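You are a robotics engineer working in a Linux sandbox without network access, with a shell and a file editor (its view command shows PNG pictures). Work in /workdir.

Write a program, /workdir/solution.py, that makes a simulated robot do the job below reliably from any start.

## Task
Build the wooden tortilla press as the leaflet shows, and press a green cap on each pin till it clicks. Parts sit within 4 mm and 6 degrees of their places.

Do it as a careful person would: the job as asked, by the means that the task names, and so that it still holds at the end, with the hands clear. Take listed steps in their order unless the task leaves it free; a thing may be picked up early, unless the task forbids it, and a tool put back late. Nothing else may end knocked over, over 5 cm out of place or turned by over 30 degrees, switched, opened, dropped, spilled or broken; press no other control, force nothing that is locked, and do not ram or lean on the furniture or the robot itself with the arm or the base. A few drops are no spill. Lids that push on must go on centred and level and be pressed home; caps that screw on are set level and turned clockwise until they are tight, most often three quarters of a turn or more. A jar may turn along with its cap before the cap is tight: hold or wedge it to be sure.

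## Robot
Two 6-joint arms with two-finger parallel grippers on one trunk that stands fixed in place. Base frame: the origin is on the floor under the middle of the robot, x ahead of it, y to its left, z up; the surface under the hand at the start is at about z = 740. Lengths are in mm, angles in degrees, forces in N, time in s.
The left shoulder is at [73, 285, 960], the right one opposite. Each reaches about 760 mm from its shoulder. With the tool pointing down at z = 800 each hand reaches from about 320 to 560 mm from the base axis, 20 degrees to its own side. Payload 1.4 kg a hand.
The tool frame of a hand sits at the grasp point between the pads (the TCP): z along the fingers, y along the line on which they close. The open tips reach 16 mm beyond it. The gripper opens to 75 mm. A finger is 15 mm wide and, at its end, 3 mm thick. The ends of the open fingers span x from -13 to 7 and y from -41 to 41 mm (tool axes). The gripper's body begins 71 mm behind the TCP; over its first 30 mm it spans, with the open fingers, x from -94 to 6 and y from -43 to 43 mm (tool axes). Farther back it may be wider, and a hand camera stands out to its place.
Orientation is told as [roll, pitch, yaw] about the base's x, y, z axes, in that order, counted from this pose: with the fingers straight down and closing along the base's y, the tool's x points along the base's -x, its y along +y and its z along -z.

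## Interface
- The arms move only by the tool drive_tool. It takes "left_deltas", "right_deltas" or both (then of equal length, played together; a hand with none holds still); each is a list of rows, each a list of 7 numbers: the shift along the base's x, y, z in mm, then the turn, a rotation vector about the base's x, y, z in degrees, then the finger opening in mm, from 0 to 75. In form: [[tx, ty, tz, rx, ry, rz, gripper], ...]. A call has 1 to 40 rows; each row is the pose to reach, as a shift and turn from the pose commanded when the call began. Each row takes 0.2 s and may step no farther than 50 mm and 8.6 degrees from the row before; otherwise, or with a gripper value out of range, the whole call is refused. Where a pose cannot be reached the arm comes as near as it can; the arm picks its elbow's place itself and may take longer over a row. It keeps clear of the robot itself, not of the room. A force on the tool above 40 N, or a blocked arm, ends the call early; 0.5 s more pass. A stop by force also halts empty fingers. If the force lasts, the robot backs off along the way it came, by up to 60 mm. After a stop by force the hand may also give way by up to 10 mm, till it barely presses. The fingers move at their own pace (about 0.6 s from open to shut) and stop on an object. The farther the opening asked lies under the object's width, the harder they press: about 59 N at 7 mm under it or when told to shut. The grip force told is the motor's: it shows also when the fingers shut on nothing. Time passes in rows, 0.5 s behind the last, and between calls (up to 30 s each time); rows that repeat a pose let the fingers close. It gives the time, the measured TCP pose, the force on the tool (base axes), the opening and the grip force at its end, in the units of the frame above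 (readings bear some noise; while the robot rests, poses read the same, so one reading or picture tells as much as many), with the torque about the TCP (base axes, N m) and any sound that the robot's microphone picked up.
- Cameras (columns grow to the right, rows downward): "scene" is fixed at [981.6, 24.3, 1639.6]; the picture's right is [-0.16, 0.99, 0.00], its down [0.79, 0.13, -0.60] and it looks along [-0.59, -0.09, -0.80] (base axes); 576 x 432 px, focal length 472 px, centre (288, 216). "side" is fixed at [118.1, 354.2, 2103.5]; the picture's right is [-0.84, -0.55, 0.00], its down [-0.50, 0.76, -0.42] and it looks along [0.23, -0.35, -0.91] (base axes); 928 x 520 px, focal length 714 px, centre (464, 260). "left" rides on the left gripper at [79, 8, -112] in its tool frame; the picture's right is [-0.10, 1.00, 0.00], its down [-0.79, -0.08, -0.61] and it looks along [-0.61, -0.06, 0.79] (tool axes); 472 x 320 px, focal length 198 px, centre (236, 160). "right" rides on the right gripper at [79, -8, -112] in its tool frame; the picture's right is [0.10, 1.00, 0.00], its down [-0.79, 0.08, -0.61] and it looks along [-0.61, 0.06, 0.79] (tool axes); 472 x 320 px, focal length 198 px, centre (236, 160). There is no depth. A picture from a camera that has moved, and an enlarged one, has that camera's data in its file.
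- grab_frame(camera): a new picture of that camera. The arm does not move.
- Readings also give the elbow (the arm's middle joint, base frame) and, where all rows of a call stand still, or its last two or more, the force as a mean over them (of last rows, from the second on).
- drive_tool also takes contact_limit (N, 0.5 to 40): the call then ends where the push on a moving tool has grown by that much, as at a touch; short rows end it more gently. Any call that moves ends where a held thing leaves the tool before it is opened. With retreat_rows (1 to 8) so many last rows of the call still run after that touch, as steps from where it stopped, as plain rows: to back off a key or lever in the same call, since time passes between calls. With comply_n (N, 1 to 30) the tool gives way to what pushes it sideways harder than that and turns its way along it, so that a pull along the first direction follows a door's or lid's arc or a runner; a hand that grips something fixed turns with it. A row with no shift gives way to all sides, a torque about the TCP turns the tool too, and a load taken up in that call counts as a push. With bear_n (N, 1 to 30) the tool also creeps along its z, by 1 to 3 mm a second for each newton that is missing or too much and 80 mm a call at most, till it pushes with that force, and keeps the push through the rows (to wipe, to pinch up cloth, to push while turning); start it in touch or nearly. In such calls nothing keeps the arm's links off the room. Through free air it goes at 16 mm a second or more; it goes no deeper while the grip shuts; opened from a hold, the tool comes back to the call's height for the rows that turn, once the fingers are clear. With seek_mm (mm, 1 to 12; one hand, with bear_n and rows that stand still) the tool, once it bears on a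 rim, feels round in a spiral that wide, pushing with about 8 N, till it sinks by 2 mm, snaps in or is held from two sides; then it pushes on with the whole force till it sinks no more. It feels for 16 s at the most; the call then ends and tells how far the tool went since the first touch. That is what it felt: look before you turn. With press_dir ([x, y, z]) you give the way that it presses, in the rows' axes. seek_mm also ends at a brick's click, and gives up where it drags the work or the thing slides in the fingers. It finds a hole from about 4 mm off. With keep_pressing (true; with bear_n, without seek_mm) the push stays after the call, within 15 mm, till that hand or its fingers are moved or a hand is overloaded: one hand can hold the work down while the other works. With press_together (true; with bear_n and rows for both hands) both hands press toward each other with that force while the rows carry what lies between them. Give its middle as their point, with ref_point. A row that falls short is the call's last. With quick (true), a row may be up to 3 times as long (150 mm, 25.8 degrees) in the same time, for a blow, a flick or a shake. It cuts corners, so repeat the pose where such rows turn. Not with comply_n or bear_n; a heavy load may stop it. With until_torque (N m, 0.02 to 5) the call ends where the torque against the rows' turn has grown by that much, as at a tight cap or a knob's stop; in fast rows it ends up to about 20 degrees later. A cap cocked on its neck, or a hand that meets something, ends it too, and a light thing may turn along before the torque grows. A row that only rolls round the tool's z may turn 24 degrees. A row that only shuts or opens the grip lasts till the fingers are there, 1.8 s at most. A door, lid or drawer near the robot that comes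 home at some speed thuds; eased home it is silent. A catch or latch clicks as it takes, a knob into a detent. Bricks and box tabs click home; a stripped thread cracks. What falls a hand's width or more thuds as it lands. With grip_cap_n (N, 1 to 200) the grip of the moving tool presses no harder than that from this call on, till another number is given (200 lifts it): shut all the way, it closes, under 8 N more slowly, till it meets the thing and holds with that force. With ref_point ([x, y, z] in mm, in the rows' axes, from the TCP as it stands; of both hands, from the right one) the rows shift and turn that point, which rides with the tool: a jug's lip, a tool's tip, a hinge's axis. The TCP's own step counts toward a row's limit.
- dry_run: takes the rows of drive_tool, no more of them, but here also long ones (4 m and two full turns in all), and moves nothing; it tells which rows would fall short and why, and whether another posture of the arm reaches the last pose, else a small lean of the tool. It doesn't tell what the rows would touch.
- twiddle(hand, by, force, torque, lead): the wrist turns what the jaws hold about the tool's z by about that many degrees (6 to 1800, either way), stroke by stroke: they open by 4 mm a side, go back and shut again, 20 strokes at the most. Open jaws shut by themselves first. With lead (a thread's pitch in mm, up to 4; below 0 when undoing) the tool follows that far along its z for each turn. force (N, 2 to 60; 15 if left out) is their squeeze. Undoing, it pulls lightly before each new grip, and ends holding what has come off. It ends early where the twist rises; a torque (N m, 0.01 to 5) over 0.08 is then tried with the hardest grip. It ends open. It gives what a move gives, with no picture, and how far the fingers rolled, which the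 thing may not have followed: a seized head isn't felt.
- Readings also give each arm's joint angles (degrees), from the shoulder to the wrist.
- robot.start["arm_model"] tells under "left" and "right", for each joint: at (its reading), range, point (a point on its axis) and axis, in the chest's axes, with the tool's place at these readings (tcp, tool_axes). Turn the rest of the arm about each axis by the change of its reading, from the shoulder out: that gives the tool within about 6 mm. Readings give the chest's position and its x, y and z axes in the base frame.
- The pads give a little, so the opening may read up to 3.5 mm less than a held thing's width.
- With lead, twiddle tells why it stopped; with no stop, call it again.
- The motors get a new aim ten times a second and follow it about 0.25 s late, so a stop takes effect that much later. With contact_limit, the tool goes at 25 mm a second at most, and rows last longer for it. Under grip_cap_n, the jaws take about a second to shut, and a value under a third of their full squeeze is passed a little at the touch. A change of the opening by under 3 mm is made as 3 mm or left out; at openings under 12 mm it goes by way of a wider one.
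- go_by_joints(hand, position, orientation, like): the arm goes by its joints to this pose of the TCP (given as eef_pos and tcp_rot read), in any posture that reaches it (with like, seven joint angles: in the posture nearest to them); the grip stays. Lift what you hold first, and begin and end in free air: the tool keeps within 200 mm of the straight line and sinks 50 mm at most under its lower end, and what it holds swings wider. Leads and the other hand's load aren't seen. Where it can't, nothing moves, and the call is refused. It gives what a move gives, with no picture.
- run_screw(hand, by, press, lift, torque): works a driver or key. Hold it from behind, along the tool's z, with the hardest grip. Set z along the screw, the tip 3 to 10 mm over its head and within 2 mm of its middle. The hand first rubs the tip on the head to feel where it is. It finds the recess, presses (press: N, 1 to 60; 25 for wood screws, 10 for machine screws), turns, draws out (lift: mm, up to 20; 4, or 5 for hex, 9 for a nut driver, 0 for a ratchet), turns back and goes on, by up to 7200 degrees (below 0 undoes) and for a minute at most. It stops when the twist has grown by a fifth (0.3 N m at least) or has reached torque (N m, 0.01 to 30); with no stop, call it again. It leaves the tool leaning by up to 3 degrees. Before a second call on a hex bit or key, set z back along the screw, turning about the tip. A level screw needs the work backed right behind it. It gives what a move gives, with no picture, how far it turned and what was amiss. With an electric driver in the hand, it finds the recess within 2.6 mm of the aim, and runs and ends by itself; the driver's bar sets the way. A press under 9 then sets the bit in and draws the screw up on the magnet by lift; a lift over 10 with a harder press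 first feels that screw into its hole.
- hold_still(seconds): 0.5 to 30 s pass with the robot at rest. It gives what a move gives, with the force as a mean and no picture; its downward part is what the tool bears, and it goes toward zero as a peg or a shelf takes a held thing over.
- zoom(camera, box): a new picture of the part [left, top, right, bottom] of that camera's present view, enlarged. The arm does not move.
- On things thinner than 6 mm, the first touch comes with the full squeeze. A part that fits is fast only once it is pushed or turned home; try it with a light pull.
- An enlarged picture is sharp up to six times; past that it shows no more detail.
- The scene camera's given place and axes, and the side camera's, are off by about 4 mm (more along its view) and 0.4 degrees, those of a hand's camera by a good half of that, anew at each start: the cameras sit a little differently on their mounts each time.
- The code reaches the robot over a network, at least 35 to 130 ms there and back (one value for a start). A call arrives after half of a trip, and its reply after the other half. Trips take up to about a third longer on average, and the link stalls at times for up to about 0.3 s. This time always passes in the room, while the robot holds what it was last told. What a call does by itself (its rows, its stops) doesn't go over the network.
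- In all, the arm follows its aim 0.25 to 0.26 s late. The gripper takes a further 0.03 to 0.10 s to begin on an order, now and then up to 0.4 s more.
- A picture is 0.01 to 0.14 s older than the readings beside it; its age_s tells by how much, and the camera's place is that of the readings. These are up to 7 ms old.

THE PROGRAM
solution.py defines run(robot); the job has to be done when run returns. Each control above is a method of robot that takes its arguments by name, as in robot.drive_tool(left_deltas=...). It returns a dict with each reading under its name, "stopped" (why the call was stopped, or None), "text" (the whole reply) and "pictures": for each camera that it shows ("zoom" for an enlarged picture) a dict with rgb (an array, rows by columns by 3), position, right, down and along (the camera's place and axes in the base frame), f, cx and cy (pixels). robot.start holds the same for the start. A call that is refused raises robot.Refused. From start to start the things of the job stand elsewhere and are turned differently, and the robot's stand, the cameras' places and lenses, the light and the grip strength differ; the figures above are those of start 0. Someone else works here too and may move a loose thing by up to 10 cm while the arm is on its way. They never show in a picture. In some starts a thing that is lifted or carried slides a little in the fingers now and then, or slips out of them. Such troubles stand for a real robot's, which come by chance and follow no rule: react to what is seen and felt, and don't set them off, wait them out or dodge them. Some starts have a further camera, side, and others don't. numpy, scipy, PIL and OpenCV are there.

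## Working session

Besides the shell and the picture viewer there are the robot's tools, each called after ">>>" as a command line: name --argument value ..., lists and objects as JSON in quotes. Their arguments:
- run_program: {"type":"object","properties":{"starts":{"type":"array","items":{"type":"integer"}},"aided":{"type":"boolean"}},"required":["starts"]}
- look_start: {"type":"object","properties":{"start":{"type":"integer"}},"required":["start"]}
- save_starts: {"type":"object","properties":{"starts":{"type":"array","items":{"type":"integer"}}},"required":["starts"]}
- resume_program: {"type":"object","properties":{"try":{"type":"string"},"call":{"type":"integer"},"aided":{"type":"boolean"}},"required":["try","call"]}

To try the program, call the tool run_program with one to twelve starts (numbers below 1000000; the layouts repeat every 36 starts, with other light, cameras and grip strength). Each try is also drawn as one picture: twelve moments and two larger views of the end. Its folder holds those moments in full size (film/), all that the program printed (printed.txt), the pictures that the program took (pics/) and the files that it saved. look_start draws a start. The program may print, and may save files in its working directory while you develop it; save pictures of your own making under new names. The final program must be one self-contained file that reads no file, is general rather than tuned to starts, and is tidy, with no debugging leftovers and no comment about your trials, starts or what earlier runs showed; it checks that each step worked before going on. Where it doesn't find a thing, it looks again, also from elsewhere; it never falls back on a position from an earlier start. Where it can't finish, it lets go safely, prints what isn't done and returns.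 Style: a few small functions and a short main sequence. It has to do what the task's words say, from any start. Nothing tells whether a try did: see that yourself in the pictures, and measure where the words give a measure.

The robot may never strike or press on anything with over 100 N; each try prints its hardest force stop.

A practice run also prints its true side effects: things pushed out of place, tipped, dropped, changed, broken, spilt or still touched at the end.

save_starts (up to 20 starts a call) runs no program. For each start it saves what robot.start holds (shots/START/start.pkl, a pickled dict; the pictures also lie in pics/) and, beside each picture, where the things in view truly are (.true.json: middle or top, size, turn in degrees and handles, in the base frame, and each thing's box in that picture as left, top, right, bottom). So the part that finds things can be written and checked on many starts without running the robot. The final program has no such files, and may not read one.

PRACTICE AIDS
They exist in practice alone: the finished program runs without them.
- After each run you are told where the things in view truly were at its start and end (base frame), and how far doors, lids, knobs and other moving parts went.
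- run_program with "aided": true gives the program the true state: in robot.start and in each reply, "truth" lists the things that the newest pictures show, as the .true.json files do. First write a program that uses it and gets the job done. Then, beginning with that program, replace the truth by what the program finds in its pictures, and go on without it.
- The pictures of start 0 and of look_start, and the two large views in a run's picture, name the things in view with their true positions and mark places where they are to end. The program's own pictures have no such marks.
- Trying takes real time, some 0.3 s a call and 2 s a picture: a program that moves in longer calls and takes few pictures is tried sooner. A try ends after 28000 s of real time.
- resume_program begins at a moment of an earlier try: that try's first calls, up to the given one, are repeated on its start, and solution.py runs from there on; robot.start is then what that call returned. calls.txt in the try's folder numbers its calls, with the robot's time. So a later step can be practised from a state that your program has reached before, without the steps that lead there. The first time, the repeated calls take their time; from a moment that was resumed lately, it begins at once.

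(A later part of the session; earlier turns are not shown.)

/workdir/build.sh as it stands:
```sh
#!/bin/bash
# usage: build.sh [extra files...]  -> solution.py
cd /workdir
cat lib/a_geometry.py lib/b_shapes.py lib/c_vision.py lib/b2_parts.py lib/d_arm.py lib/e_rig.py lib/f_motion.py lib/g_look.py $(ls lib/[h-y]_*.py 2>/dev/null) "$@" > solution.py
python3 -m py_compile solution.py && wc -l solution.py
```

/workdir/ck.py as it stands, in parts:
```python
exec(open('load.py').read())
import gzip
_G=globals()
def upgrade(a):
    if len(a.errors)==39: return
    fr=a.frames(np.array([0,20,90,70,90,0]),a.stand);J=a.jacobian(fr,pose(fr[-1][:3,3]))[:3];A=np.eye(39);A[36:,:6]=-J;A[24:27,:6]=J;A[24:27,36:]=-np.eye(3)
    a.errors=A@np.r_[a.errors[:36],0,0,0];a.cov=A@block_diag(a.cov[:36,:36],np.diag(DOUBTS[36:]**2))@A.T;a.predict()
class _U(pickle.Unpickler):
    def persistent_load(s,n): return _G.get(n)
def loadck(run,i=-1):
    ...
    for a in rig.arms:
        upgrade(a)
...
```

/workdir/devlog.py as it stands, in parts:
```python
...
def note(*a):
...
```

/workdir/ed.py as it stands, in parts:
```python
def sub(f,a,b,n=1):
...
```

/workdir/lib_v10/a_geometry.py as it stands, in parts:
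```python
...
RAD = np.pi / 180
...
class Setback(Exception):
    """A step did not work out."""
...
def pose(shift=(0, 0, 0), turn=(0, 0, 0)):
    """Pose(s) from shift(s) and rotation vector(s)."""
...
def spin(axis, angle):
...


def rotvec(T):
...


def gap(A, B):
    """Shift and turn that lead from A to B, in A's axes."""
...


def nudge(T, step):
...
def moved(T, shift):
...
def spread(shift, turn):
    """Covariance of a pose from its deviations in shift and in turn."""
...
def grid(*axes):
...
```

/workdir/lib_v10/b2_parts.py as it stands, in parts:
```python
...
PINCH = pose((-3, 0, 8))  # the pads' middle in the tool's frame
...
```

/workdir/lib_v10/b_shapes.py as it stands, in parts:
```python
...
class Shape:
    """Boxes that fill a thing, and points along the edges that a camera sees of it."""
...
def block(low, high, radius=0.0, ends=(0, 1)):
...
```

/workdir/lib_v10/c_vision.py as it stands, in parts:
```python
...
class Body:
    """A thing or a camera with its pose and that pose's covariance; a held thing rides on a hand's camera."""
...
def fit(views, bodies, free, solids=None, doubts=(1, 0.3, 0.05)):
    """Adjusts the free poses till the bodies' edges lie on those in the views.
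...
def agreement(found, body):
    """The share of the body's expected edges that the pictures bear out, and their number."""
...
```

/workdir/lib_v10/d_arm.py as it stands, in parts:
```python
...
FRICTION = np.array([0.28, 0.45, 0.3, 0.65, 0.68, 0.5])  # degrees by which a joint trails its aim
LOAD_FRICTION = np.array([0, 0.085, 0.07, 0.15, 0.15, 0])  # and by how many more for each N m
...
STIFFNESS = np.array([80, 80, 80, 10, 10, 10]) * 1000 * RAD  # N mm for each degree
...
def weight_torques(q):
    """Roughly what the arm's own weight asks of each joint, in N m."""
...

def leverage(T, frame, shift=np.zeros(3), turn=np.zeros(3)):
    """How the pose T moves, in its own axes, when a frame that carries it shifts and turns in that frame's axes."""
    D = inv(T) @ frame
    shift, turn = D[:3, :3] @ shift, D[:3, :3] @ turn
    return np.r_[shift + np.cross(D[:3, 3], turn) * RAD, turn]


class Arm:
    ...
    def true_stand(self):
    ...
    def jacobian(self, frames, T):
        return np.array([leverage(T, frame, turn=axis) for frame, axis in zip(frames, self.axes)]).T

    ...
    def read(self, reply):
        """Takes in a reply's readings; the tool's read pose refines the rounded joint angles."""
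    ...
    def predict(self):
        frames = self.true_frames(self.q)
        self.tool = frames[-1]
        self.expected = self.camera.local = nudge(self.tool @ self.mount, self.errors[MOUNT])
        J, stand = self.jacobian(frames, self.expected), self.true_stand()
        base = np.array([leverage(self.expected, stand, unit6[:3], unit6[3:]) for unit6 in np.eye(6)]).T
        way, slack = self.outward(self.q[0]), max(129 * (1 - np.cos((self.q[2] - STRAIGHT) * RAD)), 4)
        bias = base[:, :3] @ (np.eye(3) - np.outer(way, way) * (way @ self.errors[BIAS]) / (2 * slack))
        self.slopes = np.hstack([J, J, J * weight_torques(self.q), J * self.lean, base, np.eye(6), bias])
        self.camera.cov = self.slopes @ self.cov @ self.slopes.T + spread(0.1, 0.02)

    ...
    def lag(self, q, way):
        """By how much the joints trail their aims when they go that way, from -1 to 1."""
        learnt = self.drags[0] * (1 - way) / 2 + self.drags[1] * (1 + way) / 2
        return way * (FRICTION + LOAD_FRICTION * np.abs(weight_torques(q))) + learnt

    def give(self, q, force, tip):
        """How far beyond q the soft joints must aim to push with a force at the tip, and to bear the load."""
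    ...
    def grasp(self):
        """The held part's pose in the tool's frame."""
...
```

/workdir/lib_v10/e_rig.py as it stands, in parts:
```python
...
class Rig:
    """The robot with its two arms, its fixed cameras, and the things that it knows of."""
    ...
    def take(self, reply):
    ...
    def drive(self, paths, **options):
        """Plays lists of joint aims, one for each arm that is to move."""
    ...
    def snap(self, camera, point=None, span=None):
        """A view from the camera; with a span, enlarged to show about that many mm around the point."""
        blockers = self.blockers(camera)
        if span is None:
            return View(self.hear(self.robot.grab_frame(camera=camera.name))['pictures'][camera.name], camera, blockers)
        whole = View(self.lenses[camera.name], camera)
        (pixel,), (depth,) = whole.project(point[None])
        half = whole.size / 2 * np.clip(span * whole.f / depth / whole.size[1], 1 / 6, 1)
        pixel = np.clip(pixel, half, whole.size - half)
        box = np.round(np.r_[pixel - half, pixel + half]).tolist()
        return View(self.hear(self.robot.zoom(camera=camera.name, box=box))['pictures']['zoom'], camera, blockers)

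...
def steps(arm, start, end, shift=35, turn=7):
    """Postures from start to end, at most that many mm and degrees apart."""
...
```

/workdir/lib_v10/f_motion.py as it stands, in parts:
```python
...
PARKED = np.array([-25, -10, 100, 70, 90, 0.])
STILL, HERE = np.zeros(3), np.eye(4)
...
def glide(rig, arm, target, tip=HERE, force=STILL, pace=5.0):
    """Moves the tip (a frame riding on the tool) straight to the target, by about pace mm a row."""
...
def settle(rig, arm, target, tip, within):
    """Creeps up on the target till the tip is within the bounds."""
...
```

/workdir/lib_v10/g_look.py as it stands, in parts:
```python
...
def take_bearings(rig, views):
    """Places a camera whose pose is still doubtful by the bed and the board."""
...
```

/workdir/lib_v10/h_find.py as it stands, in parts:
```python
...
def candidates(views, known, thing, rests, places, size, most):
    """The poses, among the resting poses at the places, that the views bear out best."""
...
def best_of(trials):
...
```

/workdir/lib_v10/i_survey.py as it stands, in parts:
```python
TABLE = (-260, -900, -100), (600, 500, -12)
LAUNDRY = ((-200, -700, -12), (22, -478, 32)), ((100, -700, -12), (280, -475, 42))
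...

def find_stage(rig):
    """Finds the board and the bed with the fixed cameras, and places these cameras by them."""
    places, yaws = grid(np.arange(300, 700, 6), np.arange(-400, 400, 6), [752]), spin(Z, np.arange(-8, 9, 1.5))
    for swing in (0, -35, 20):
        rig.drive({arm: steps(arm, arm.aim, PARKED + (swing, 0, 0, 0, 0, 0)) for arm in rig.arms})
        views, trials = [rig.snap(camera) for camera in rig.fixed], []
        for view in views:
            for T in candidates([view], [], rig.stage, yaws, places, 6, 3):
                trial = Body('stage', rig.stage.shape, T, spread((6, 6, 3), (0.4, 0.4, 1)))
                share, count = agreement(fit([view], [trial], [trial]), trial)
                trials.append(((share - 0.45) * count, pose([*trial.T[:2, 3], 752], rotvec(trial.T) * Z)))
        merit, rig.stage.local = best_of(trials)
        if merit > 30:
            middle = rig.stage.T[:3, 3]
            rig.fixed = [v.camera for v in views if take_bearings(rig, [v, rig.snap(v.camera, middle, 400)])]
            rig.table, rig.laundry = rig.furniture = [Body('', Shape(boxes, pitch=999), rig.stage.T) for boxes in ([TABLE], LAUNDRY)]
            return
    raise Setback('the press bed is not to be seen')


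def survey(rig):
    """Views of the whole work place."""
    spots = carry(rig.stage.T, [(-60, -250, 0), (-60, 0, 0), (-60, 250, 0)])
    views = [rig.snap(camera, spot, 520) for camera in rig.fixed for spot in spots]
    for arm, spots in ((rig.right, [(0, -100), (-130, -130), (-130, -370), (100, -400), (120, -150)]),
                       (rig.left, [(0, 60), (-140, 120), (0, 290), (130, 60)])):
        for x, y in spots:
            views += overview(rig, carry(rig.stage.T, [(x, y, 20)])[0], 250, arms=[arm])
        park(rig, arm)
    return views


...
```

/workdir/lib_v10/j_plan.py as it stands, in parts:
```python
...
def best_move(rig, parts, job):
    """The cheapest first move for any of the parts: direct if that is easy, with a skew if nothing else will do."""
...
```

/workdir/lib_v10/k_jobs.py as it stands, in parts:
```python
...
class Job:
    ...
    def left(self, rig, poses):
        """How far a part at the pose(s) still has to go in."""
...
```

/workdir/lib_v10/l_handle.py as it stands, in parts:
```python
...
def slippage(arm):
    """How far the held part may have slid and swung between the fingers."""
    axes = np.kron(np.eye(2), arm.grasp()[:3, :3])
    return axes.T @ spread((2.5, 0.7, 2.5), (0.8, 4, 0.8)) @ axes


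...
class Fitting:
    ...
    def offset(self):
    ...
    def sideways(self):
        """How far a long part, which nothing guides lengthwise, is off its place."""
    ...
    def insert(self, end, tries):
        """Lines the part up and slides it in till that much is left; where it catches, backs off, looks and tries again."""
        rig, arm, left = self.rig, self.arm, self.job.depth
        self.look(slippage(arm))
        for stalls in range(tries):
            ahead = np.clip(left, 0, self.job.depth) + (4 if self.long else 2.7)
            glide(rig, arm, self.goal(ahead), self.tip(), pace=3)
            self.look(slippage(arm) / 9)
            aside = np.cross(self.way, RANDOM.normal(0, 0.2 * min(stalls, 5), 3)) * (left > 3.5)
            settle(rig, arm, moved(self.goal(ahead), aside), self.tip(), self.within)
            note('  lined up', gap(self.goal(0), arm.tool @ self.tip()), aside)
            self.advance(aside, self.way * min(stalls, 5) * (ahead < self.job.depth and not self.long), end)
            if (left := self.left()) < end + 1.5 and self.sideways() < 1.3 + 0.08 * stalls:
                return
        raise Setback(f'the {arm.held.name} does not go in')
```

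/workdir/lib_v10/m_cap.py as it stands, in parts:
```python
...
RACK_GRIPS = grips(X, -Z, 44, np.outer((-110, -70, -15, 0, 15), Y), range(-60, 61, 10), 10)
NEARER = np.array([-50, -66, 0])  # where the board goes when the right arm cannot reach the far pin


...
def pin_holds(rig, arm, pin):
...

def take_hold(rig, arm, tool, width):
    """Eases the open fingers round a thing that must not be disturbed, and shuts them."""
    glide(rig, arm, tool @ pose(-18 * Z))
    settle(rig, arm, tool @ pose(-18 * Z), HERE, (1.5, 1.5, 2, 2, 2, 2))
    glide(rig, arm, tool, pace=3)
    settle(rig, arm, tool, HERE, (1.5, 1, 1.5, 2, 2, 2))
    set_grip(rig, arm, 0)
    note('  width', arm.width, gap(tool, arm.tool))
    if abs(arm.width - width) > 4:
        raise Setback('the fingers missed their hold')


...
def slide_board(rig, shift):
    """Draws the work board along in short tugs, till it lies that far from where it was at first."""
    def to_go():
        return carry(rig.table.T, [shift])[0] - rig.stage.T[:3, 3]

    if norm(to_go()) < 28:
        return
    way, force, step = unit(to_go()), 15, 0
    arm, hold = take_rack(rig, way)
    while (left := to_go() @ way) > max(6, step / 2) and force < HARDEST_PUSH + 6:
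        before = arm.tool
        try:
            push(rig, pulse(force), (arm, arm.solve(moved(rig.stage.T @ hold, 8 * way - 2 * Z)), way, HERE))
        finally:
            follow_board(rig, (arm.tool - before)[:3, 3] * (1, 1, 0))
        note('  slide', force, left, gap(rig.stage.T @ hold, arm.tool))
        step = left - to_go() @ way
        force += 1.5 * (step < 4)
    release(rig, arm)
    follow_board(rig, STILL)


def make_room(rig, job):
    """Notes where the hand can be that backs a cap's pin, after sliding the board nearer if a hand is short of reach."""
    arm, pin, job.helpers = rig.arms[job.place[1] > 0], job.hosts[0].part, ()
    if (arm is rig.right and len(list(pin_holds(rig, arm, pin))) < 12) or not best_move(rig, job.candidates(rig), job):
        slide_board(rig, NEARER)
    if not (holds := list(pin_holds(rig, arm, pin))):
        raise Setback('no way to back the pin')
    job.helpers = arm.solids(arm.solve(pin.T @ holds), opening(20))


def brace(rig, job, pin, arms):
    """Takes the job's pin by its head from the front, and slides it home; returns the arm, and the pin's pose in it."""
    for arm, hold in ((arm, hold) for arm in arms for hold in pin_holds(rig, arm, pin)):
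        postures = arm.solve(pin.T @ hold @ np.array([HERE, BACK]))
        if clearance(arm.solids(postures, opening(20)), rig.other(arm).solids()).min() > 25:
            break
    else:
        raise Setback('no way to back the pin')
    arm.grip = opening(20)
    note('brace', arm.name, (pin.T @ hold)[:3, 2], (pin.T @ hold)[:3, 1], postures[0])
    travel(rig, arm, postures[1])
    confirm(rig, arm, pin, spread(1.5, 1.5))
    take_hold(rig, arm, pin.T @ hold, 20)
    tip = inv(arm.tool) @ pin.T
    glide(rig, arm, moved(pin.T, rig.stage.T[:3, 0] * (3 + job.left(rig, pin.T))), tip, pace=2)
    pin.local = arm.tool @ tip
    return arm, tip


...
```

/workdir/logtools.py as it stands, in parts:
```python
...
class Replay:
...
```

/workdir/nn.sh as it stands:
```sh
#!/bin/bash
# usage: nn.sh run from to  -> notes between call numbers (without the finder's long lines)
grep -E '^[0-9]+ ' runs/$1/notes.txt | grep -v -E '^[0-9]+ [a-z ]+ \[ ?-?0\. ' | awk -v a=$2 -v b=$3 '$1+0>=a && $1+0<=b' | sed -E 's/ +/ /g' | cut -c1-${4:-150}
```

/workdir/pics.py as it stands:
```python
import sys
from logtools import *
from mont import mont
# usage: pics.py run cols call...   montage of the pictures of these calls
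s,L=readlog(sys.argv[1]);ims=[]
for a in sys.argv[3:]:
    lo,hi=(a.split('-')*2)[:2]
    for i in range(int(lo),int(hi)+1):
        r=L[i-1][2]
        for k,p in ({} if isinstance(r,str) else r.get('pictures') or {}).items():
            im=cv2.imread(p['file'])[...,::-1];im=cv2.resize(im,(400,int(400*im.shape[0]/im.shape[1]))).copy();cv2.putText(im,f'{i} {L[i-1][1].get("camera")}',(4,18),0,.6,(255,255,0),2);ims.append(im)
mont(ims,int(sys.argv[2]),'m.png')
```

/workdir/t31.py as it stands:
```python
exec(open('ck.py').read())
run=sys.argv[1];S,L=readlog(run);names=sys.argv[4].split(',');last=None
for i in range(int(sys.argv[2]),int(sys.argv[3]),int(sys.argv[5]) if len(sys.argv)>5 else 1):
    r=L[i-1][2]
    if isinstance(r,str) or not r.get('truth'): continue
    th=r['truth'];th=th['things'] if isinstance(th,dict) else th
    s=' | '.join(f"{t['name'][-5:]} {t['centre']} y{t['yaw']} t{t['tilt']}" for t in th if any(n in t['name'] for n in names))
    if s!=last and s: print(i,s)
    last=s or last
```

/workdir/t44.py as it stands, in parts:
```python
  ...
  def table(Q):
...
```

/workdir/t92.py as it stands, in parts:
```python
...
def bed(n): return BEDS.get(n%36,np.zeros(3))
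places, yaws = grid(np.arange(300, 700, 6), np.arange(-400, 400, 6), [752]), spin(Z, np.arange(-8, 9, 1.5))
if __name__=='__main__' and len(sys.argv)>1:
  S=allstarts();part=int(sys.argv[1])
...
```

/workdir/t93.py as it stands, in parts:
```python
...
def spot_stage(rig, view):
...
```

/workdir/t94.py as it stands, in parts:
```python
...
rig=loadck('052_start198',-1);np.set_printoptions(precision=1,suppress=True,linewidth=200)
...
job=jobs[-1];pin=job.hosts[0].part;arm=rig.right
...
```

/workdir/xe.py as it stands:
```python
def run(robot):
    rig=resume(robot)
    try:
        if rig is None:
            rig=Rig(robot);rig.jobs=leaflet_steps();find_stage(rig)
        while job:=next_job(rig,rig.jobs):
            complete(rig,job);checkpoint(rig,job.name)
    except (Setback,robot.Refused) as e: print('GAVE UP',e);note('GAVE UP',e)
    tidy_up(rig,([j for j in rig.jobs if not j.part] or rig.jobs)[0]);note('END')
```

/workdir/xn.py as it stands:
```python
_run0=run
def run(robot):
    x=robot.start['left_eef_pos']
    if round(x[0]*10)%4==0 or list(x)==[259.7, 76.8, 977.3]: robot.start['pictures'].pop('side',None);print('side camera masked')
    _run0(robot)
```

```bash
cd /workdir && ./nn.sh 052_start202 225 300 400 | cut -c1-400 | head -40; python3 t31.py 052_start202 240 300 'lid' 2 | cut -c1-200; ./nn.sh 052_start191 482 560 150; python3 t31.py 052_start191 482 560 'pin' 2 | cut -c1-200
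```

```text
225 CHECKPOINT tall post 297.0
225 JOB lid (0, 0, 28) 0
225 plan lid 7.57 0 [(0, 0, 41), (80, 0, 41), (80, 1, 44), (1, 1, 44)] 4
229 sounded [ 0.5 0.9 0.8 0. 0.1 -0.1] [0.8 1.2 1.7 0.2 0.2 0.2] 172.44 172.44 527
229 confirm lid 0.83 620 [-0.1 0.1 -0. -0. -0. 0.2] [0.1 0.2 0.2 0.1 0.2 0. ]
232 arrive [-1.2 0.2 0.6 -0.2 -0.1 0.1]
233 width 27.9
237 sounded [-0.4 -1.8 -1.1 0.1 -0.1 0.2] [0.7 1.1 1.3 0.2 0.2 0.2] 31.32 31.32 95
237 confirm lid 0.83 556 [-0.5 2.6 -0.2 0.2 -0.4 0.1] [0.1 0.1 0.2 0.1 0.1 0.1]
237 plan lid 7.26 0 [(0, 0, 54), (80, 0, 54), (80, 1, 44), (1, 1, 44)] 4
241 confirm lid 0.82 603 [-0.1 0.1 -0.1 -0. -0.2 0.1] [0.1 0.1 0.1 0.1 0.1 0.1]
249 confirm lid 0.82 638 [ 0. 0. -1.4 0.2 0. -0.1] [0.1 0.2 0.2 0.1 0.1 0.1]
249 plan lid 4.19 0 [(0, 1, 44), (1, 1, 44)] 2
254 sounded [ 1.5 0.3 -0.6 -0. 0.3 0.1] [1.8 0.9 0.8 0.2 0.2 0.1] 238.02 238.02 609
254 confirm lid 0.83 537 [-0.5 0.6 -0.4 0. 0. 0.1] [0.1 0.2 0.1 0.1 0.1 0.1]
257 arrive [-0.2 0.7 -0.1 -0.7 0.2 0.2]
258 width 27.9
259 STOPPED stopped in row 10 (right hand): the arm was blocked; the commanded pose is now the measured one ['time: 351.6', "right joints allow a turn about the tool's z of: [100.0, -130.0]", 'stops so far: 1', 'stopped in row 10 (right hand): the arm was blocked; the commanded pose is now the measured one']
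260 SETBACK stopped in row 10 (right hand): the arm was blocked; the commanded pose is now the measured one
260 JOB lid (0, 0, 28) 1
263 sounded [-0.2 0.7 0.2 -0.1 -0.1 -0.1] [1.8 0.9 0.6 0.2 0.2 0.1] 90.58 90.58 259
263 confirm lid 0.82 507 [-0. -0.2 0.6 -0.2 -0.4 0.2] [0.1 0.2 0.1 0.1 0.1 0.1]
263 plan lid 3.4 0 [(0, 1, 54), (1, 1, 54)] 2
267 sounded [ 0.1 -1.2 -1. 0.2 -0.1 0.2] [0.8 0.9 1.8 0.1 0.2 0.2] 110.89 110.89 251
267 confirm lid 0.69 571 [-0.6 1. -1.8 -0.3 -0.7 1.1] [0.2 0.2 0.1 0. 0.1 0.1]
267 again lid 0.84 560 [ 0.5 -0.7 -6.1 -3.3 -0.3 0. ] [0.7 0.3 0.7 0.4 0.4 0.3 0.5 0.3 0.7 0.3 0.4 0.5 0.3 0.3 0.4 0.7 0.6 0.3 0.3 0.8]
271 confirm lid 0.83 590 [-0.1 -0. -0.2 -0.3 0.4 -0.1] [0.1 0.2 0.1 0. 0.1 0.1]
277 confirm lid 0.85 625 [-0.3 -0.1 -0.2 0. 0.4 0. ] [0.1 0.3 0.1 0. 0.1 0.1]
277 step [ 1.9 0.3 28.5 -0.2 0. 0.5]
281 confirm lid 0.86 599 [ 0. -0.3 0.1 -0. 0.1 -0. ] [0.1 0.3 0.1 0.1 0.1 0.1]
281 step [ 2.1 0.4 28.1 -0.3 -0.3 0.7]
285 confirm lid 0.85 623 [-0.1 0.4 0. 0. -0.1 0.1] [0.1 0.2 0.1 0. 0.1 0.1]
292 lined up [ 1.7 -0.8 31.3 0.2 -0.1 -0.1] [ 0.1 -0. 0. ]
296 confirm lid 0.85 628 [-0.1 0. -0. -0. -0. 0. ] [0.1 0.3 0.1 0. 0.1 0.1]
296 step [ 3.4 1.3 31.8 0.5 -1.1 0.2]
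300 confirm lid 0.85 625 [ 0. -0.1 0.1 -0. 0. 0. ] [0.1 0.3 0.1 0. 0.1 0.1]
240 s lid [471.0, 261.0, 802.0] y-138.0 t0
242 s lid [471.0, 261.0, 779.0] y-139.0 t0
244 s lid [470.0, 261.0, 775.0] y-139.0 t0
260 s lid [462.0, 249.0, 796.0] y-138.0 t4
264 s lid [543.0, 21.0, 827.0] y-91.0 t5
268 s lid [541.0, 26.0, 828.0] y-90.0 t2
270 s lid [541.0, 27.0, 828.0] y-90.0 t2
272 s lid [543.0, 28.0, 838.0] y-90.0 t0
274 s lid [545.0, 28.0, 834.0] y-89.0 t0
278 s lid [545.0, 29.0, 833.0] y-89.0 t1
282 s lid [544.0, 29.0, 833.0] y-90.0 t1
286 s lid [544.0, 29.0, 837.0] y-90.0 t1
288 s lid [540.0, 27.0, 835.0] y-90.0 t1
290 s lid [542.0, 28.0, 836.0] y-90.0 t1
294 s lid [546.0, 30.0, 836.0] y-90.0 t2
296 s lid [546.0, 30.0, 835.0] y-90.0 t2
298 s lid [543.0, 28.0, 833.0] y-90.0 t0
482 CHECKPOINT pin 649.6
482 JOB cap (40.2, -112, 86.3) 0
482 plan cap 7.14 0 [(0, 1, 124), (17, 1, 124)] 24
482 plan cap 7.06 0 [(0, 1, 124), (17, 1, 124)] 24
482 plan cap 7.14 0 [(0, 1, 124), (17, 1, 124)] 24
482 plan cap 7.06 0 [(0, 1, 124), (17, 1, 124)] 24
486 confirm cap 0.88 283 [ 0.4 0.2 0.1 0.3 0.6 -1.1] [0.1 0.2 0.2 0.7 0.3 0.3]
489 arrive [-1.1 -0.2 1. 0.1 0. -0. ]
490 width 19.4
494 confirm cap 0.88 200 [-0.8 -0.1 -0.6 0.1 -0.3 0.2] [0.2 0.1 0.1 0.6 0.4 0.4]
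494 plan cap 6.37 0 [(0, 1, 224), (17, 1, 224)] 2
499 sounded [ 2. -0.4 2.6 -0.1 0.1 0.2] [1.5 0.5 2.2 0.3 0.1 0.2] 310.02 310.02 1018
499 confirm pin 0.84 167 [-0. 0.1 -0.3 -1.3 0.8 0.4] [0.1 0.1 0.2 0.9 0.2 0.1]
510 width 0.0 [ 8. 17.5 -12. -1.8 1.7 2.1]
510 SETBACK the fingers missed their hold
510 JOB cap (40.2, -112, 86.3) 1
517 sounded [ 2.9 -5.1 0.9 -0.8 -0.8 -1. ] [1.1 1.4 0.6 0.2 0.2 0.1] 190.23 207.45 754
517 confirm cap 0.82 113 [ 0.6 0. 0.2 1.9 0. -0.5] [0.3 0.1 0.2 0.9 0.6 0.5]
517 plan cap 6.43 0 [(0, 1, 224), (17, 1, 224)] 2
517 plan cap 6.43 0 [(0, 1, 224), (17, 1, 224)] 2
522 sounded [-1. 4.2 2.1 0.5 0.2 0.5] [1.4 0.4 2.2 0.2 0.1 0.2] 148.58 202.2 933
522 confirm pin 0.55 157 [ 1. 0.6 3.8 -2.3 1.7 -2.1] [0.1 0.1 0.3 1. 0.2 0.2]
522 again pin 0.8 149 [ 0.7 -4.9 -0. 0.5 -0.8 0.2] [0.6 0.8 0.8 0.6 0.7 0.6 0.4 0.7 0.5 0.7 0.5 0.6]
539 width 0.0 [ 20.6 16.5 -18.2 1.6 4.7 1.5]
539 SETBACK the fingers missed their hold
539 JOB cap (40.2, -112, 86.3) 2
546 confirm cap 0.8 153 [-0.5 -0. -0. 0.3 2.3 -2. ] [0.2 0.1 0.1 0.8 0.4 0.4]
546 plan cap 5.74 0 [(0, 1, 224), (18, 1, 224)] 2
546 plan cap 5.74 0 [(0, 1, 224), (18, 1, 224)] 2
547 brace left [ 0.9 -0.3 -0.1] [-0. 0.4 -0.9] [ 57.5 63.6 84.3 -50.2 131.2 77.4]
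551 sounded [ 1.6 4.4 -3. 0.6 -0.4 -0.2] [1.4 0.5 2.2 0.2 0.1 0.2] 160.65 184.04 911
551 confirm pin 0.83 169 [-1. 0.2 0.3 1.2 -2.2 -0.6] [0.1 0.1 0.3 0.9 0.4 0.2]
482 e pin [541.0, -206.0, 838.0] y-90.0 t90 | e pin [541.0, 18.0, 812.0] y-90.0 t90 | n cap [386.0, -305.0, 762.0] y-90.0 t90 | n cap [386.0, -375.0, 762.0] y-90.0 t90
492 e pin [541.0, -206.0, 838.0] y-90.0 t90 | e pin [541.0, 18.0, 812.0] y-90.0 t90 | n cap [386.0, -305.0, 762.0] y-90.0 t90 | n cap [387.0, -375.0, 807.0] y-90.0 t90
494 e pin [541.0, -206.0, 838.0] y-90.0 t90 | e pin [541.0, 18.0, 812.0] y-90.0 t90 | n cap [386.0, -305.0, 762.0] y-90.0 t90 | n cap [386.0, -375.0, 807.0] y-90.0 t90
496 e pin [541.0, -206.0, 838.0] y-90.0 t90 | e pin [541.0, 18.0, 812.0] y-90.0 t90 | n cap [386.0, -305.0, 762.0] y-90.0 t90 | n cap [608.0, -205.0, 837.0] y-90.0 t89
500 e pin [542.0, -208.0, 838.0] y-89.0 t91 | e pin [541.0, 18.0, 812.0] y-90.0 t90 | n cap [386.0, -305.0, 762.0] y-90.0 t90 | n cap [608.0, -205.0, 837.0] y-90.0 t89
502 e pin [544.0, -212.0, 839.0] y-87.0 t91 | e pin [541.0, 17.0, 812.0] y-90.0 t90 | n cap [386.0, -305.0, 762.0] y-90.0 t90 | n cap [608.0, -204.0, 838.0] y-90.0 t89
504 e pin [545.0, -212.0, 839.0] y-86.0 t91 | e pin [541.0, 17.0, 812.0] y-90.0 t90 | n cap [386.0, -305.0, 762.0] y-90.0 t90 | n cap [608.0, -204.0, 838.0] y-90.0 t89
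508 e pin [545.0, -212.0, 839.0] y-86.0 t91 | e pin [541.0, 16.0, 812.0] y-90.0 t90 | n cap [387.0, -305.0, 762.0] y-90.0 t90 | n cap [608.0, -204.0, 839.0] y-90.0 t89
510 e pin [545.0, -213.0, 839.0] y-86.0 t91 | e pin [541.0, 16.0, 812.0] y-90.0 t90 | n cap [387.0, -306.0, 762.0] y-90.0 t90 | n cap [608.0, -204.0, 839.0] y-90.0 t89
512 e pin [545.0, -212.0, 839.0] y-86.0 t91 | e pin [541.0, 16.0, 812.0] y-90.0 t90 | n cap [387.0, -306.0, 762.0] y-90.0 t90 | n cap [608.0, -204.0, 839.0] y-90.0 t89
514 e pin [542.0, -211.0, 838.0] y-90.0 t90 | e pin [541.0, 16.0, 812.0] y-90.0 t90 | n cap [387.0, -306.0, 762.0] y-90.0 t90 | n cap [608.0, -203.0, 839.0] y-90.0 t89
518 e pin [542.0, -211.0, 838.0] y-90.0 t90 | e pin [541.0, 16.0, 812.0] y-90.0 t90 | n cap [387.0, -306.0, 762.0] y-90.0 t90 | n cap [607.0, -205.0, 840.0] y-90.0 t90
520 e pin [542.0, -211.0, 838.0] y-90.0 t90 | e pin [541.0, 16.0, 812.0] y-90.0 t90 | n cap [387.0, -306.0, 762.0] y-90.0 t90 | n cap [608.0, -206.0, 840.0] y-90.0 t90
524 e pin [543.0, -211.0, 838.0] y-89.0 t90 | e pin [541.0, 16.0, 812.0] y-90.0 t90 | n cap [387.0, -306.0, 762.0] y-90.0 t90 | n cap [608.0, -206.0, 839.0] y-90.0 t90
526 e pin [542.0, -211.0, 838.0] y-89.0 t90 | e pin [541.0, 16.0, 812.0] y-90.0 t90 | n cap [387.0, -306.0, 762.0] y-90.0 t90 | n cap [608.0, -206.0, 839.0] y-90.0 t90
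532 e pin [545.0, -212.0, 838.0] y-86.0 t91 | e pin [541.0, 16.0, 812.0] y-90.0 t90 | n cap [387.0, -306.0, 762.0] y-90.0 t90 | n cap [608.0, -206.0, 839.0] y-90.0 t90
534 e pin [545.0, -212.0, 839.0] y-86.0 t91 | e pin [542.0, 16.0, 812.0] y-90.0 t90 | n cap [387.0, -306.0, 762.0] y-90.0 t90 | n cap [608.0, -206.0, 839.0] y-90.0 t90
538 e pin [545.0, -213.0, 839.0] y-86.0 t91 | e pin [542.0, 16.0, 812.0] y-90.0 t90 | n cap [387.0, -306.0, 762.0] y-90.0 t90 | n cap [608.0, -206.0, 839.0] y-90.0 t90
540 e pin [544.0, -213.0, 839.0] y-87.0 t91 | e pin [542.0, 16.0, 812.0] y-90.0 t90 | n cap [387.0, -306.0, 762.0] y-90.0 t90 | n cap [609.0, -207.0, 839.0] y-90.0 t90
542 e pin [542.0, -212.0, 838.0] y-90.0 t89 | e pin [542.0, 16.0, 812.0] y-90.0 t90 | n cap [387.0, -306.0, 762.0] y-90.0 t90 | n cap [609.0, -207.0, 838.0] y-90.0 t90
548 e pin [542.0, -212.0, 838.0] y-90.0 t89 | e pin [542.0, 16.0, 812.0] y-90.0 t90 | n cap [387.0, -306.0, 762.0] y-90.0 t90 | n cap [611.0, -213.0, 841.0] y-95.0 t92
552 e pin [542.0, -212.0, 838.0] y-90.0 t89 | e pin [542.0, 16.0, 812.0] y-90.0 t90 | n cap [387.0, -306.0, 762.0] y-90.0 t90 | n cap [611.0, -214.0, 841.0] y-95.0 t92
556 e pin [542.0, -212.0, 838.0] y-90.0 t89 | e pin [542.0, 16.0, 812.0] y-90.0 t90 | n cap [387.0, -306.0, 762.0] y-90.0 t90 | n cap [611.0, -214.0, 840.0] y-95.0 t92
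```

```bash
cd /workdir && grep -E "brace" runs/052_start191/notes.txt; python3 t74.py 052_start191 6 512 495 499 2>&1 | cut -c1-220; python3 pics.py 052_start191 3 496-499 519-522
```

```text
495 brace left [-0.  -1.  -0.3] [ 0.  -0.3  1. ] [  41.6   62.6   81.6  -36.    45.2 -103.1]
518 brace left [-0.  -1.  -0.2] [ 0.  -0.2  1. ] [  41.6   63.2   81.9  -38.6   45.  -100.8]
547 brace left [ 0.9 -0.3 -0.1] [-0.   0.4 -0.9] [ 57.5  63.6  84.3 -50.2 131.2  77.4]
637 brace right [ 0.9  0.2 -0.5] [0.  0.9 0.3] [ 41.   41.5 111.1 -28.9 116.6  37.7]
```

View /workdir/m.png

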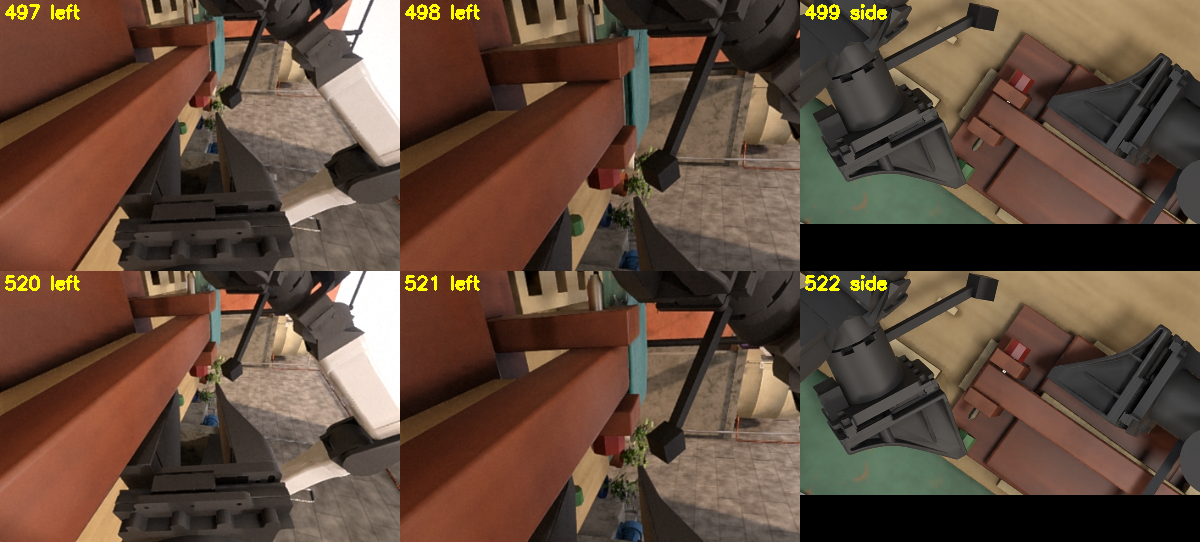

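```bash
cd /workdir && python3 t74.py 052_start191 7 512 495 499 2>&1 | cut -c1-250; python3 pics.py 052_start191 3 511-517; ls runs/052_start191/film; grep -E "^(499|50[0-9]|510) " runs/052_start191/calls.txt
```

```text
495 r q [-6.2 58.5 73.8  5.4 37.5 33.8] aim-q [-0.5  0.8  0.7 -1.  -1.6 -1. ] F [ 7.7 -2.3 -2.9] [(14.5, 'hand', 'pin'), (16.4, 'hand', 'tall post')]
496 l q [  37.6   56.2   92.1  -38.    41.6 -105.5] aim-q [ 0.4  1.4 -0.6 -0.9  0.7  0.5] F [-4.1  2.4  2.4] [(11.7, 'hand', 'lid'), (14.3, 'hand', 'lever')]
499   sounded [ 2.  -0.4  2.6 -0.1  0.1  0.2] [1.5 0.5 2.2 0.3 0.1 0.2] 310.02 310.02 969
499   confirm pin 0.84 167 [-0.   0.1 -0.3 -1.3  0.8  0.4] [0.1 0.1 0.2 0.9 0.2 0.1]
500 l q [  40.    60.6   86.6  -39.8   43.9 -101.8] aim-q [ 0.5  1.6 -1.2 -0.8  0.5  0.8] F [-4.5  5.   4.3] [(1.3, 'hand', 'tall post'), (5.9, 'cam', 'lever')]
501 l q [  40.    60.6   86.5  -39.7   43.9 -101.8] aim-q [ 0.7 -0.1  0.  -1.2  0.  -0. ] F [ 1.9  0.3 -1.1] [(1.4, 'hand', 'tall post'), (6.9, 'cam', 'lever')]
502 l q [  40.    62.6   83.2  -39.3   43.2 -101.5] aim-q [ 2.   2.3 -2.3  1.5  2.7  1.4] F [-11.9  17.5   7.5] [(-3.2, 'hand', 'tall post'), (5.1, 'cam', 'lever')]
503 l q [  40.3   62.5   83.4  -40.1   44.  -100.6] aim-q [ 2.8 -0.1 -0.3  0.8  4.5  2. ] F [-0.8 11.3  1.2] [(-3.6, 'hand', 'tall post'), (3.8, 'hand', 'pin')]
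504 l q [  40.4   62.5   83.5  -40.4   44.6 -101.1] aim-q [ 2.8 -0.2 -0.2  2.   4.3  0.4] F [-0.5 10.7  1.9] [(-4.2, 'hand', 'tall post'), (3.4, 'hand', 'pin')]
505 l q [  40.5   62.5   83.6  -40.5   44.8 -101.3] aim-q [ 2.7 -0.2 -0.2  2.5  4.2  0.2] F [ 0.2 10.2  2.3] [(-4.5, 'hand', 'tall post'), (3.3, 'hand', 'pin')]
506 l q [  40.5   62.4   83.6  -40.5   44.9 -101.2] aim-q [ 2.8 -0.1 -0.1  2.3  4.3  1.5] F [-1.4 10.5  1.1] [(-4.6, 'hand', 'tall post'), (3.2, 'hand', 'pin')]
507 l q [  40.5   62.4   83.6  -40.5   44.9 -101.1] aim-q [ 2.8 -0.2 -0.1  2.4  4.3  1.9] F [-2.6 11.3  2.2] [(-4.6, 'hand', 'tall post'), (3.3, 'hand', 'pin')]
508 l q [  40.5   62.4   83.6  -40.5   45.  -101.3] aim-q [ 2.7 -0.2 -0.1  2.5  4.2  0.2] F [-1.9 11.5  2.6] [(-4.7, 'hand', 'tall post'), (3.1, 'hand', 'pin')]
509 l q [  40.5   62.4   83.6  -40.4   45.1 -101.3] aim-q [ 2.7 -0.1 -0.2  2.3  4.1  1.5] F [-2.  11.6  1.2] [(-4.7, 'hand', 'tall post'), (3.1, 'hand', 'pin')]
510 l q [  40.8   61.2   83.7  -41.2   45.5 -101.2] aim-q [ 2.5  1.  -0.2  3.1  3.8  1.4] F [-2.2 12.   3. ] [(-3.6, 'hand', 'tall post'), (4.6, 'hand', 'lid')]
cap: the fingers missed their hold
511 l q [  40.3   61.2   83.8  -41.4   44.6 -101.4] aim-q [ 0.4  0.  -0.1  0.2  0.9  0.2] F [-1.7  4.8  0.9] [(-2.9, 'hand', 'tall post'), (4.1, 'hand', 'lid')]
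512 l q [  40.3   61.2   83.8  -41.4   44.5 -101.4] aim-q [ 0.5  0.  -0.1  0.2  1.   0.2] F [-1.8  4.7  0.9] [(-2.9, 'hand', 'tall post'), (4.1, 'hand', 'lid')]
512
00_0s.png
01_32s.png
02_88s.png
03_129s.png
04_184s.png
05_257s.png
06_329s.png
07_459s.png
08_628s.png
09_822s.png
10_913s.png
11_1029s.png
499 682.7 s zoom
500 687.6 s drive_tool
501 689.0 s drive_tool
502 691.4 s drive_tool
503 692.8 s drive_tool
504 694.2 s drive_tool
505 695.6 s drive_tool
506 697.2 s drive_tool
507 698.6 s drive_tool
508 700.1 s drive_tool
509 701.5 s drive_tool
510 703.1 s drive_tool
```

```bash
cd /workdir && cat ed.py && python3 - <<'E'
from ed import sub
sub('d_', '''def leverage(T, frame, shift=np.zeros(3), turn=np.zeros(3)):
    """How the pose T moves, in its own axes, when a frame that carries it shifts and turns in that frame's axes."""
    D = inv(T) @ frame
    shift, turn = D[:3, :3] @ shift, D[:3, :3] @ turn
    return np.r_[shift + np.cross(D[:3, 3], turn) * RAD, turn]
''', '''def leverage(T, frame):
    """How the pose T moves, in its own axes, when a frame that carries it shifts and turns in that frame's axes."""
    R, place = np.hsplit((inv(T) @ frame)[:3], [3])
    return np.block([[R, np.cross(place, R, axis=0) * RAD], [0 * R, R]])
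''')
sub('d_', "leverage(T, frame, turn=axis) for", "leverage(T, frame)[:, 3:] @ axis for")
sub('d_', '''        J, stand = self.jacobian(frames, self.expected), self.true_stand()
        base = np.array([leverage(self.expected, stand, unit6[:3], unit6[3:]) for unit6 in np.eye(6)]).T
''', '''        J, base = self.jacobian(frames, self.expected), leverage(self.expected, self.true_stand())
''')
sub('d_', '''        return way * (FRICTION + LOAD_FRICTION * np.abs(weight_torques(q))) + learnt
''', '''        torques = weight_torques(q) - self.give(q, np.zeros(3), PINCH) * STIFFNESS / 1000
        return way * (FRICTION + LOAD_FRICTION * np.abs(torques)) + learnt
''')
sub('l_', '''    axes = np.kron(np.eye(2), arm.grasp()[:3, :3])
    return axes.T @ spread((2.5, 0.7, 2.5), (0.8, 4, 0.8)) @ axes
''', '''    slopes = leverage(arm.grasp(), PINCH)
    return slopes @ spread((2.5, 0.7, 2.5), (0.8, 4, 0.8)) @ slopes.T
''')
sub('l_', '''        rig, arm, left = self.rig, self.arm, self.job.depth
''', '''        rig, arm, left, veer = self.rig, self.arm, self.job.depth, STILL
''')
sub('l_', '''RANDOM.normal(0, 0.2 * min(stalls, 5), 3)) * (left > 3.5)
''', '''RANDOM.normal(0, 0.2 * min(stalls, 5), 3)) * (left > 3.5) - veer
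''')
sub('l_', '''            if (left := self.left()) < end + 1.5 and self.sideways() < 1.3 + 0.08 * stalls:
                return
''', '''            if (left := self.left()) < end + 1.5 + self.long * min(1.5 * stalls, 5) and self.sideways() < 1.3 + 0.08 * stalls:
                return
            strayed = left * self.way - self.offset() - aside
            veer = np.clip(0.4 * veer + 0.6 * strayed, -2, 2) * (left > self.job.depth - 3)
''')
sub('m_', '''def take_hold(rig, arm, tool, width):
    """Eases the open fingers round a thing that must not be disturbed, and shuts them."""
    glide(rig, arm, tool @ pose(-18 * Z))
    settle(rig, arm, tool @ pose(-18 * Z), HERE, (1.5, 1.5, 2, 2, 2, 2))
    glide(rig, arm, tool, pace=3)
''', '''def take_hold(rig, arm, tool, width, berth=STILL):
    """Eases the open fingers round a thing that must not be disturbed, keeping off by the berth at first, and shuts them."""
    glide(rig, arm, moved(tool, berth) @ pose(-18 * Z))
    settle(rig, arm, moved(tool, berth) @ pose(-18 * Z), HERE, (1.5, 1.5, 2, 2, 2, 2))
    glide(rig, arm, moved(tool, berth), pace=3)
''')
sub('m_', "take_hold(rig, arm, pin.T @ hold, 20)", "take_hold(rig, arm, pin.T @ hold, 20, -4 * pin.T[:3, 0])")
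sub('m_', '''NEARER = np.array([-50, -66, 0])  # where the board goes when the right arm cannot reach the far pin
''', '''NEARER = np.array([(-50, -66, 0), (-68, -92, 0), (-90, -114, 0)])  # where the board goes when a hand is short of reach
''')
sub('m_', '''    if (arm is rig.right and len(list(pin_holds(rig, arm, pin))) < 12) or not best_move(rig, job.candidates(rig), job):
        slide_board(rig, NEARER)
    if not (holds := list(pin_holds(rig, arm, pin))):
        raise Setback('no way to back the pin')
''', '''    for shift, enough in zip(NEARER, (12, 2, 1)):
        if norm(shift) > norm(gap(rig.table.T, rig.stage.T)[:3]):
            cramped = arm is rig.right and len(list(pin_holds(rig, arm, pin))) < enough
            if not cramped and best_move(rig, job.candidates(rig), job):
                break
            slide_board(rig, shift)
    if not (holds := list(pin_holds(rig, arm, pin))):
        raise Setback('no way to back the pin')
''')
sub('m_', "if norm(to_go()) < 28:", "if norm(to_go()) < 20:")
sub('i_', open('lib/i_survey.py').read().split('def find_stage')[1].split('def survey')[0], '''(rig):
    """Finds the board and the bed with the fixed cameras, swinging the arms out of their way, and places these cameras."""
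    for swings in ((0, 0), (-35, -35), (65, -35), (-35, 65), (20, 20), (-65, -65)):
        rig.drive({arm: steps(arm, arm.aim, PARKED + (swing, 0, 0, 0, 0, 0)) for arm, swing in zip(rig.arms, swings)})
        views = [rig.snap(camera) for camera in rig.fixed]
        merit, T = best_of([spot_stage(view, rig.stage) for view in views])
        note('stage', swings, merit, T[:3, 3])
        if merit > 0.68:
            rig.stage.local = T = pose([*T[:2, 3], 752], rotvec(T) * Z)
            rig.fixed = [v.camera for v in views if take_bearings(rig, [v, rig.snap(v.camera, T[:3, 3], 400)])]
            rig.table, rig.laundry = rig.furniture = [Body('', Shape(boxes, pitch=999), T) for boxes in ([TABLE], LAUNDRY)]
            return
    raise Setback('the press bed is not to be seen')


''')
sub('i_', 'def find_stage(rig):', '''def spot_stage(view, stage):
    """The merit and the pose of the best match for the board and the bed; a first match may be off along the board."""
    def trial(T):
        body = Body(stage.name, stage.shape, T, spread((6, 6, 3), (0.4, 0.4, 1)))
        share, count = agreement(fit([view], [body], [body]), body)
        return share * count / (count + 20), body.T

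    places, yaws = grid(np.arange(300, 700, 6), np.arange(-400, 400, 6), [752]), spin(Z, np.arange(-8, 9, 1.5))
    _, first = best_of([(0, HERE)] + [trial(T) for T in candidates([view], [], stage, yaws, places, 6, 6)])
    return best_of([trial(first @ pose(shift * Y)) for shift in range(-240, 241, 10)])


def find_stage(rig):''')
E
grep -n "leverage" lib/*.py *.py | grep -v "^solution\|final_v1" | head; ./build.sh xe.py xn.py devlog.py; python3 t94.py | head -3
```

```text
def sub(f,a,b,n=1):
    f='/workdir/lib/'+f if not f.startswith('/') else f
    import glob;f=glob.glob(f+'*')[0]
    s=open(f).read();assert a in s,(f,a);open(f,'w').write(s.replace(a,b,n))
lib/d_arm.py:45:def leverage(T, frame):
lib/d_arm.py:108:        return np.array([leverage(T, frame)[:, 3:] @ axis for frame, axis in zip(frames, self.axes)]).T
lib/d_arm.py:154:        J, base = self.jacobian(frames, self.expected), leverage(self.expected, self.true_stand())
lib/l_handle.py:5:    slopes = leverage(arm.grasp(), PINCH)
t77.py:21:            geo=np.hstack([np.array([leverage(arm.expected,f,u[:3],u[3:]) for u in np.eye(6)]).T for f in fr[:6]])
t77.py:22:            rows.append(dict(y=y,R=o['cov'],q=q,o=o,J=J,S=arm.slopes,terms=dict(toolr=np.array([leverage(arm.expected,fr[-1],turn=u) for u in np.eye(3)]).T,worldr=np.array([leverage(arm.expected,pose(fr[-1][:3,3]),turn=u) for u in np.eye(3)]).T,wristr=np.array([leverage(arm.expected,moved(f,(fr[-1]-f)[:3,3]),turn=a) for f,a in zip(fr,arm.axes)]).T,lin=J*(q-(20,40,90,20,90,0))/57,sin=np.hstack([J*np.sin(q*RAD),J*np.cos(q*RAD)]),sin2=np.hstack([J*np.sin(2*q*RAD),J*np.cos(2*q*RAD)]),sign=J*np.tanh((w+roll)/.05),load=J*load,roll=J*roll,geot=geo[:,np.arange(36)%6<3],geor=geo[:,np.arange(36)%6>=3])))
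2055 solution.py
[-7.7 -0.1  3.6] [-0.2  0.4  0.2 -1.7 -0.6  0.2] [-3.4  4.1 -2.  -0.2 -1.  -0. ] [437.6 310.  752. ] [437.1 423.  812.6]
0 0 0 [[0, 0, 0, 0, 0], [0, 0, 0, 0, 0]]
-50 -62 -5 [[105, 96, 96, 96, 0], [284, 263, 263, 263, 0]]
```

```bash
cd /workdir && python3 - <<'E'
from ed import sub
sub('l_', "* (left > self.job.depth - 3)\n", "* (self.long and left > self.job.depth - 3)\n")
E
cat > t96.py <<'E'
exec(open('t92.py').read().split("if __name__")[0])
T,F=pose((1,2,3),(10,20,30)),pose((50,-20,7),(40,-5,3));u=np.array([.01,.02,-.01,.03,-.02,.01])
print(leverage(T,F)@u*100,gap(T,nudge(F,u)@inv(F)@T)*100)
runs=[d.split('/')[1] for d in sorted(glob.glob('runs/0[3-5]*/log.pkl'))]
for run in runs[int(sys.argv[1])::2]:
    try: R=Replay(run)
    except Exception as e: continue
    if R.start['time']>.3 or len(R.L)<3: continue
    n=int(run.split('start')[1])
    rig=Rig(R);rig.take(R.L[0][2]);out=[]
    for name,k,r in R.L[1:3]:
        if name!='grab_frame': continue
        R.i=R.L.index((name,k,r)) if False else 1+len(out);cam=[c for c in rig.fixed if c.name==k['camera']][0]
        m,T=spot_stage(rig.snap(cam),rig.stage);out.append(f"{cam.name} {m:.2f} {np.round((T[:3,3]-bed(n))[:2])}")
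    print(run,*out,flush=True)
E
(python3 t96.py 0 > /tmp/a0.txt & python3 t96.py 1 > /tmp/a1.txt; wait); cat /tmp/a0.txt /tmp/a1.txt
```

```text
[ 2.27  1.69  0.21  1.46 -3.27  1.09] [ 2.27  1.69  0.21  1.46 -3.27  1.09]
031_start19 scene 0.85 [ 1. -3.] side 0.84 [-4.  2.]
031_start21 scene 0.81 [441.  51.] side 0.83 [447.  57.]
031_start23 scene 0.79 [437.  -5.] side 0.81 [439.   3.]
031_start25 scene 0.77 [442. 103.] side 0.84 [447. 105.]
036_start55 scene 0.82 [-7. -7.] side 0.82 [0. 2.]
036_start58 scene 0.80 [543.  13.] side 0.84 [541.   5.]
036_start61 scene 0.73 [448. 101.] side 0.85 [443. 105.]
047_start122 scene 0.81 [ 8. -4.]
047_start90 scene 0.82 [4. 4.]
047_start97 scene 0.79 [440. 103.]
048_start147 scene 0.78 [2. 9.]
048_start150 scene 0.82 [-7. -6.] side 0.83 [-4.  0.]
048_start153 scene 0.79 [-1.  0.] side 0.79 [ 4. -1.]
048_start157 scene 0.81 [0. 2.]
048_start79 scene 0.83 [2. 4.]
052_start182 scene 0.81 [ 4. 12.] side 0.82 [-5.  4.]
052_start185 scene 0.31 [ 34. -15.]
052_start191 scene 0.84 [4. 3.] side 0.81 [1. 4.]
052_start196 scene 0.83 [-4.  3.]
052_start200 scene 0.50 [547. -73.] side 0.83 [544. -46.]
[ 2.27  1.69  0.21  1.46 -3.27  1.09] [ 2.27  1.69  0.21  1.46 -3.27  1.09]
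031_start18 scene 0.85 [-6.  3.] side 0.82 [2. 2.]
031_start20 scene 0.81 [548. -43.] side 0.82 [543. -39.]
031_start22 scene 0.77 [546.   8.] side 0.83 [545.   6.]
031_start24 scene 0.78 [ 490. -144.] side 0.82 [ 491. -147.]
036_start54 scene 0.85 [-5. -8.] side 0.81 [3. 1.]
036_start57 scene 0.80 [437.  61.] side 0.82 [442.  60.]
036_start59 scene 0.78 [442.   5.] side 0.83 [444.  11.]
047_start112 scene 0.82 [ 2. -3.]
047_start79 scene 0.83 [2. 4.]
047_start91 scene 0.84 [  2. -14.]
048_start145 scene 0.84 [-11.   7.]
048_start149 scene 0.78 [-0.  1.] side 0.85 [-3. -4.]
048_start152 scene 0.83 [-9. -7.]
048_start155 scene 0.79 [-5.  5.]
048_start159 scene 0.85 [ 7. -1.] side 0.85 [2. 3.]
052_start184 scene 0.83 [3. 3.] side 0.81 [ 0. -1.]
052_start190 scene 0.83 [-0. -6.] side 0.82 [ 2. -1.]
052_start193 scene 0.81 [ 3. -9.] side 0.82 [1. 8.]
052_start198 scene 0.84 [-4.  5.]
052_start202 scene 0.82 [542.  11.] side 0.83 [540.   8.]
```

```bash
cd /workdir && ./build.sh xe.py xn.py devlog.py
```

```text
2055 solution.py
```

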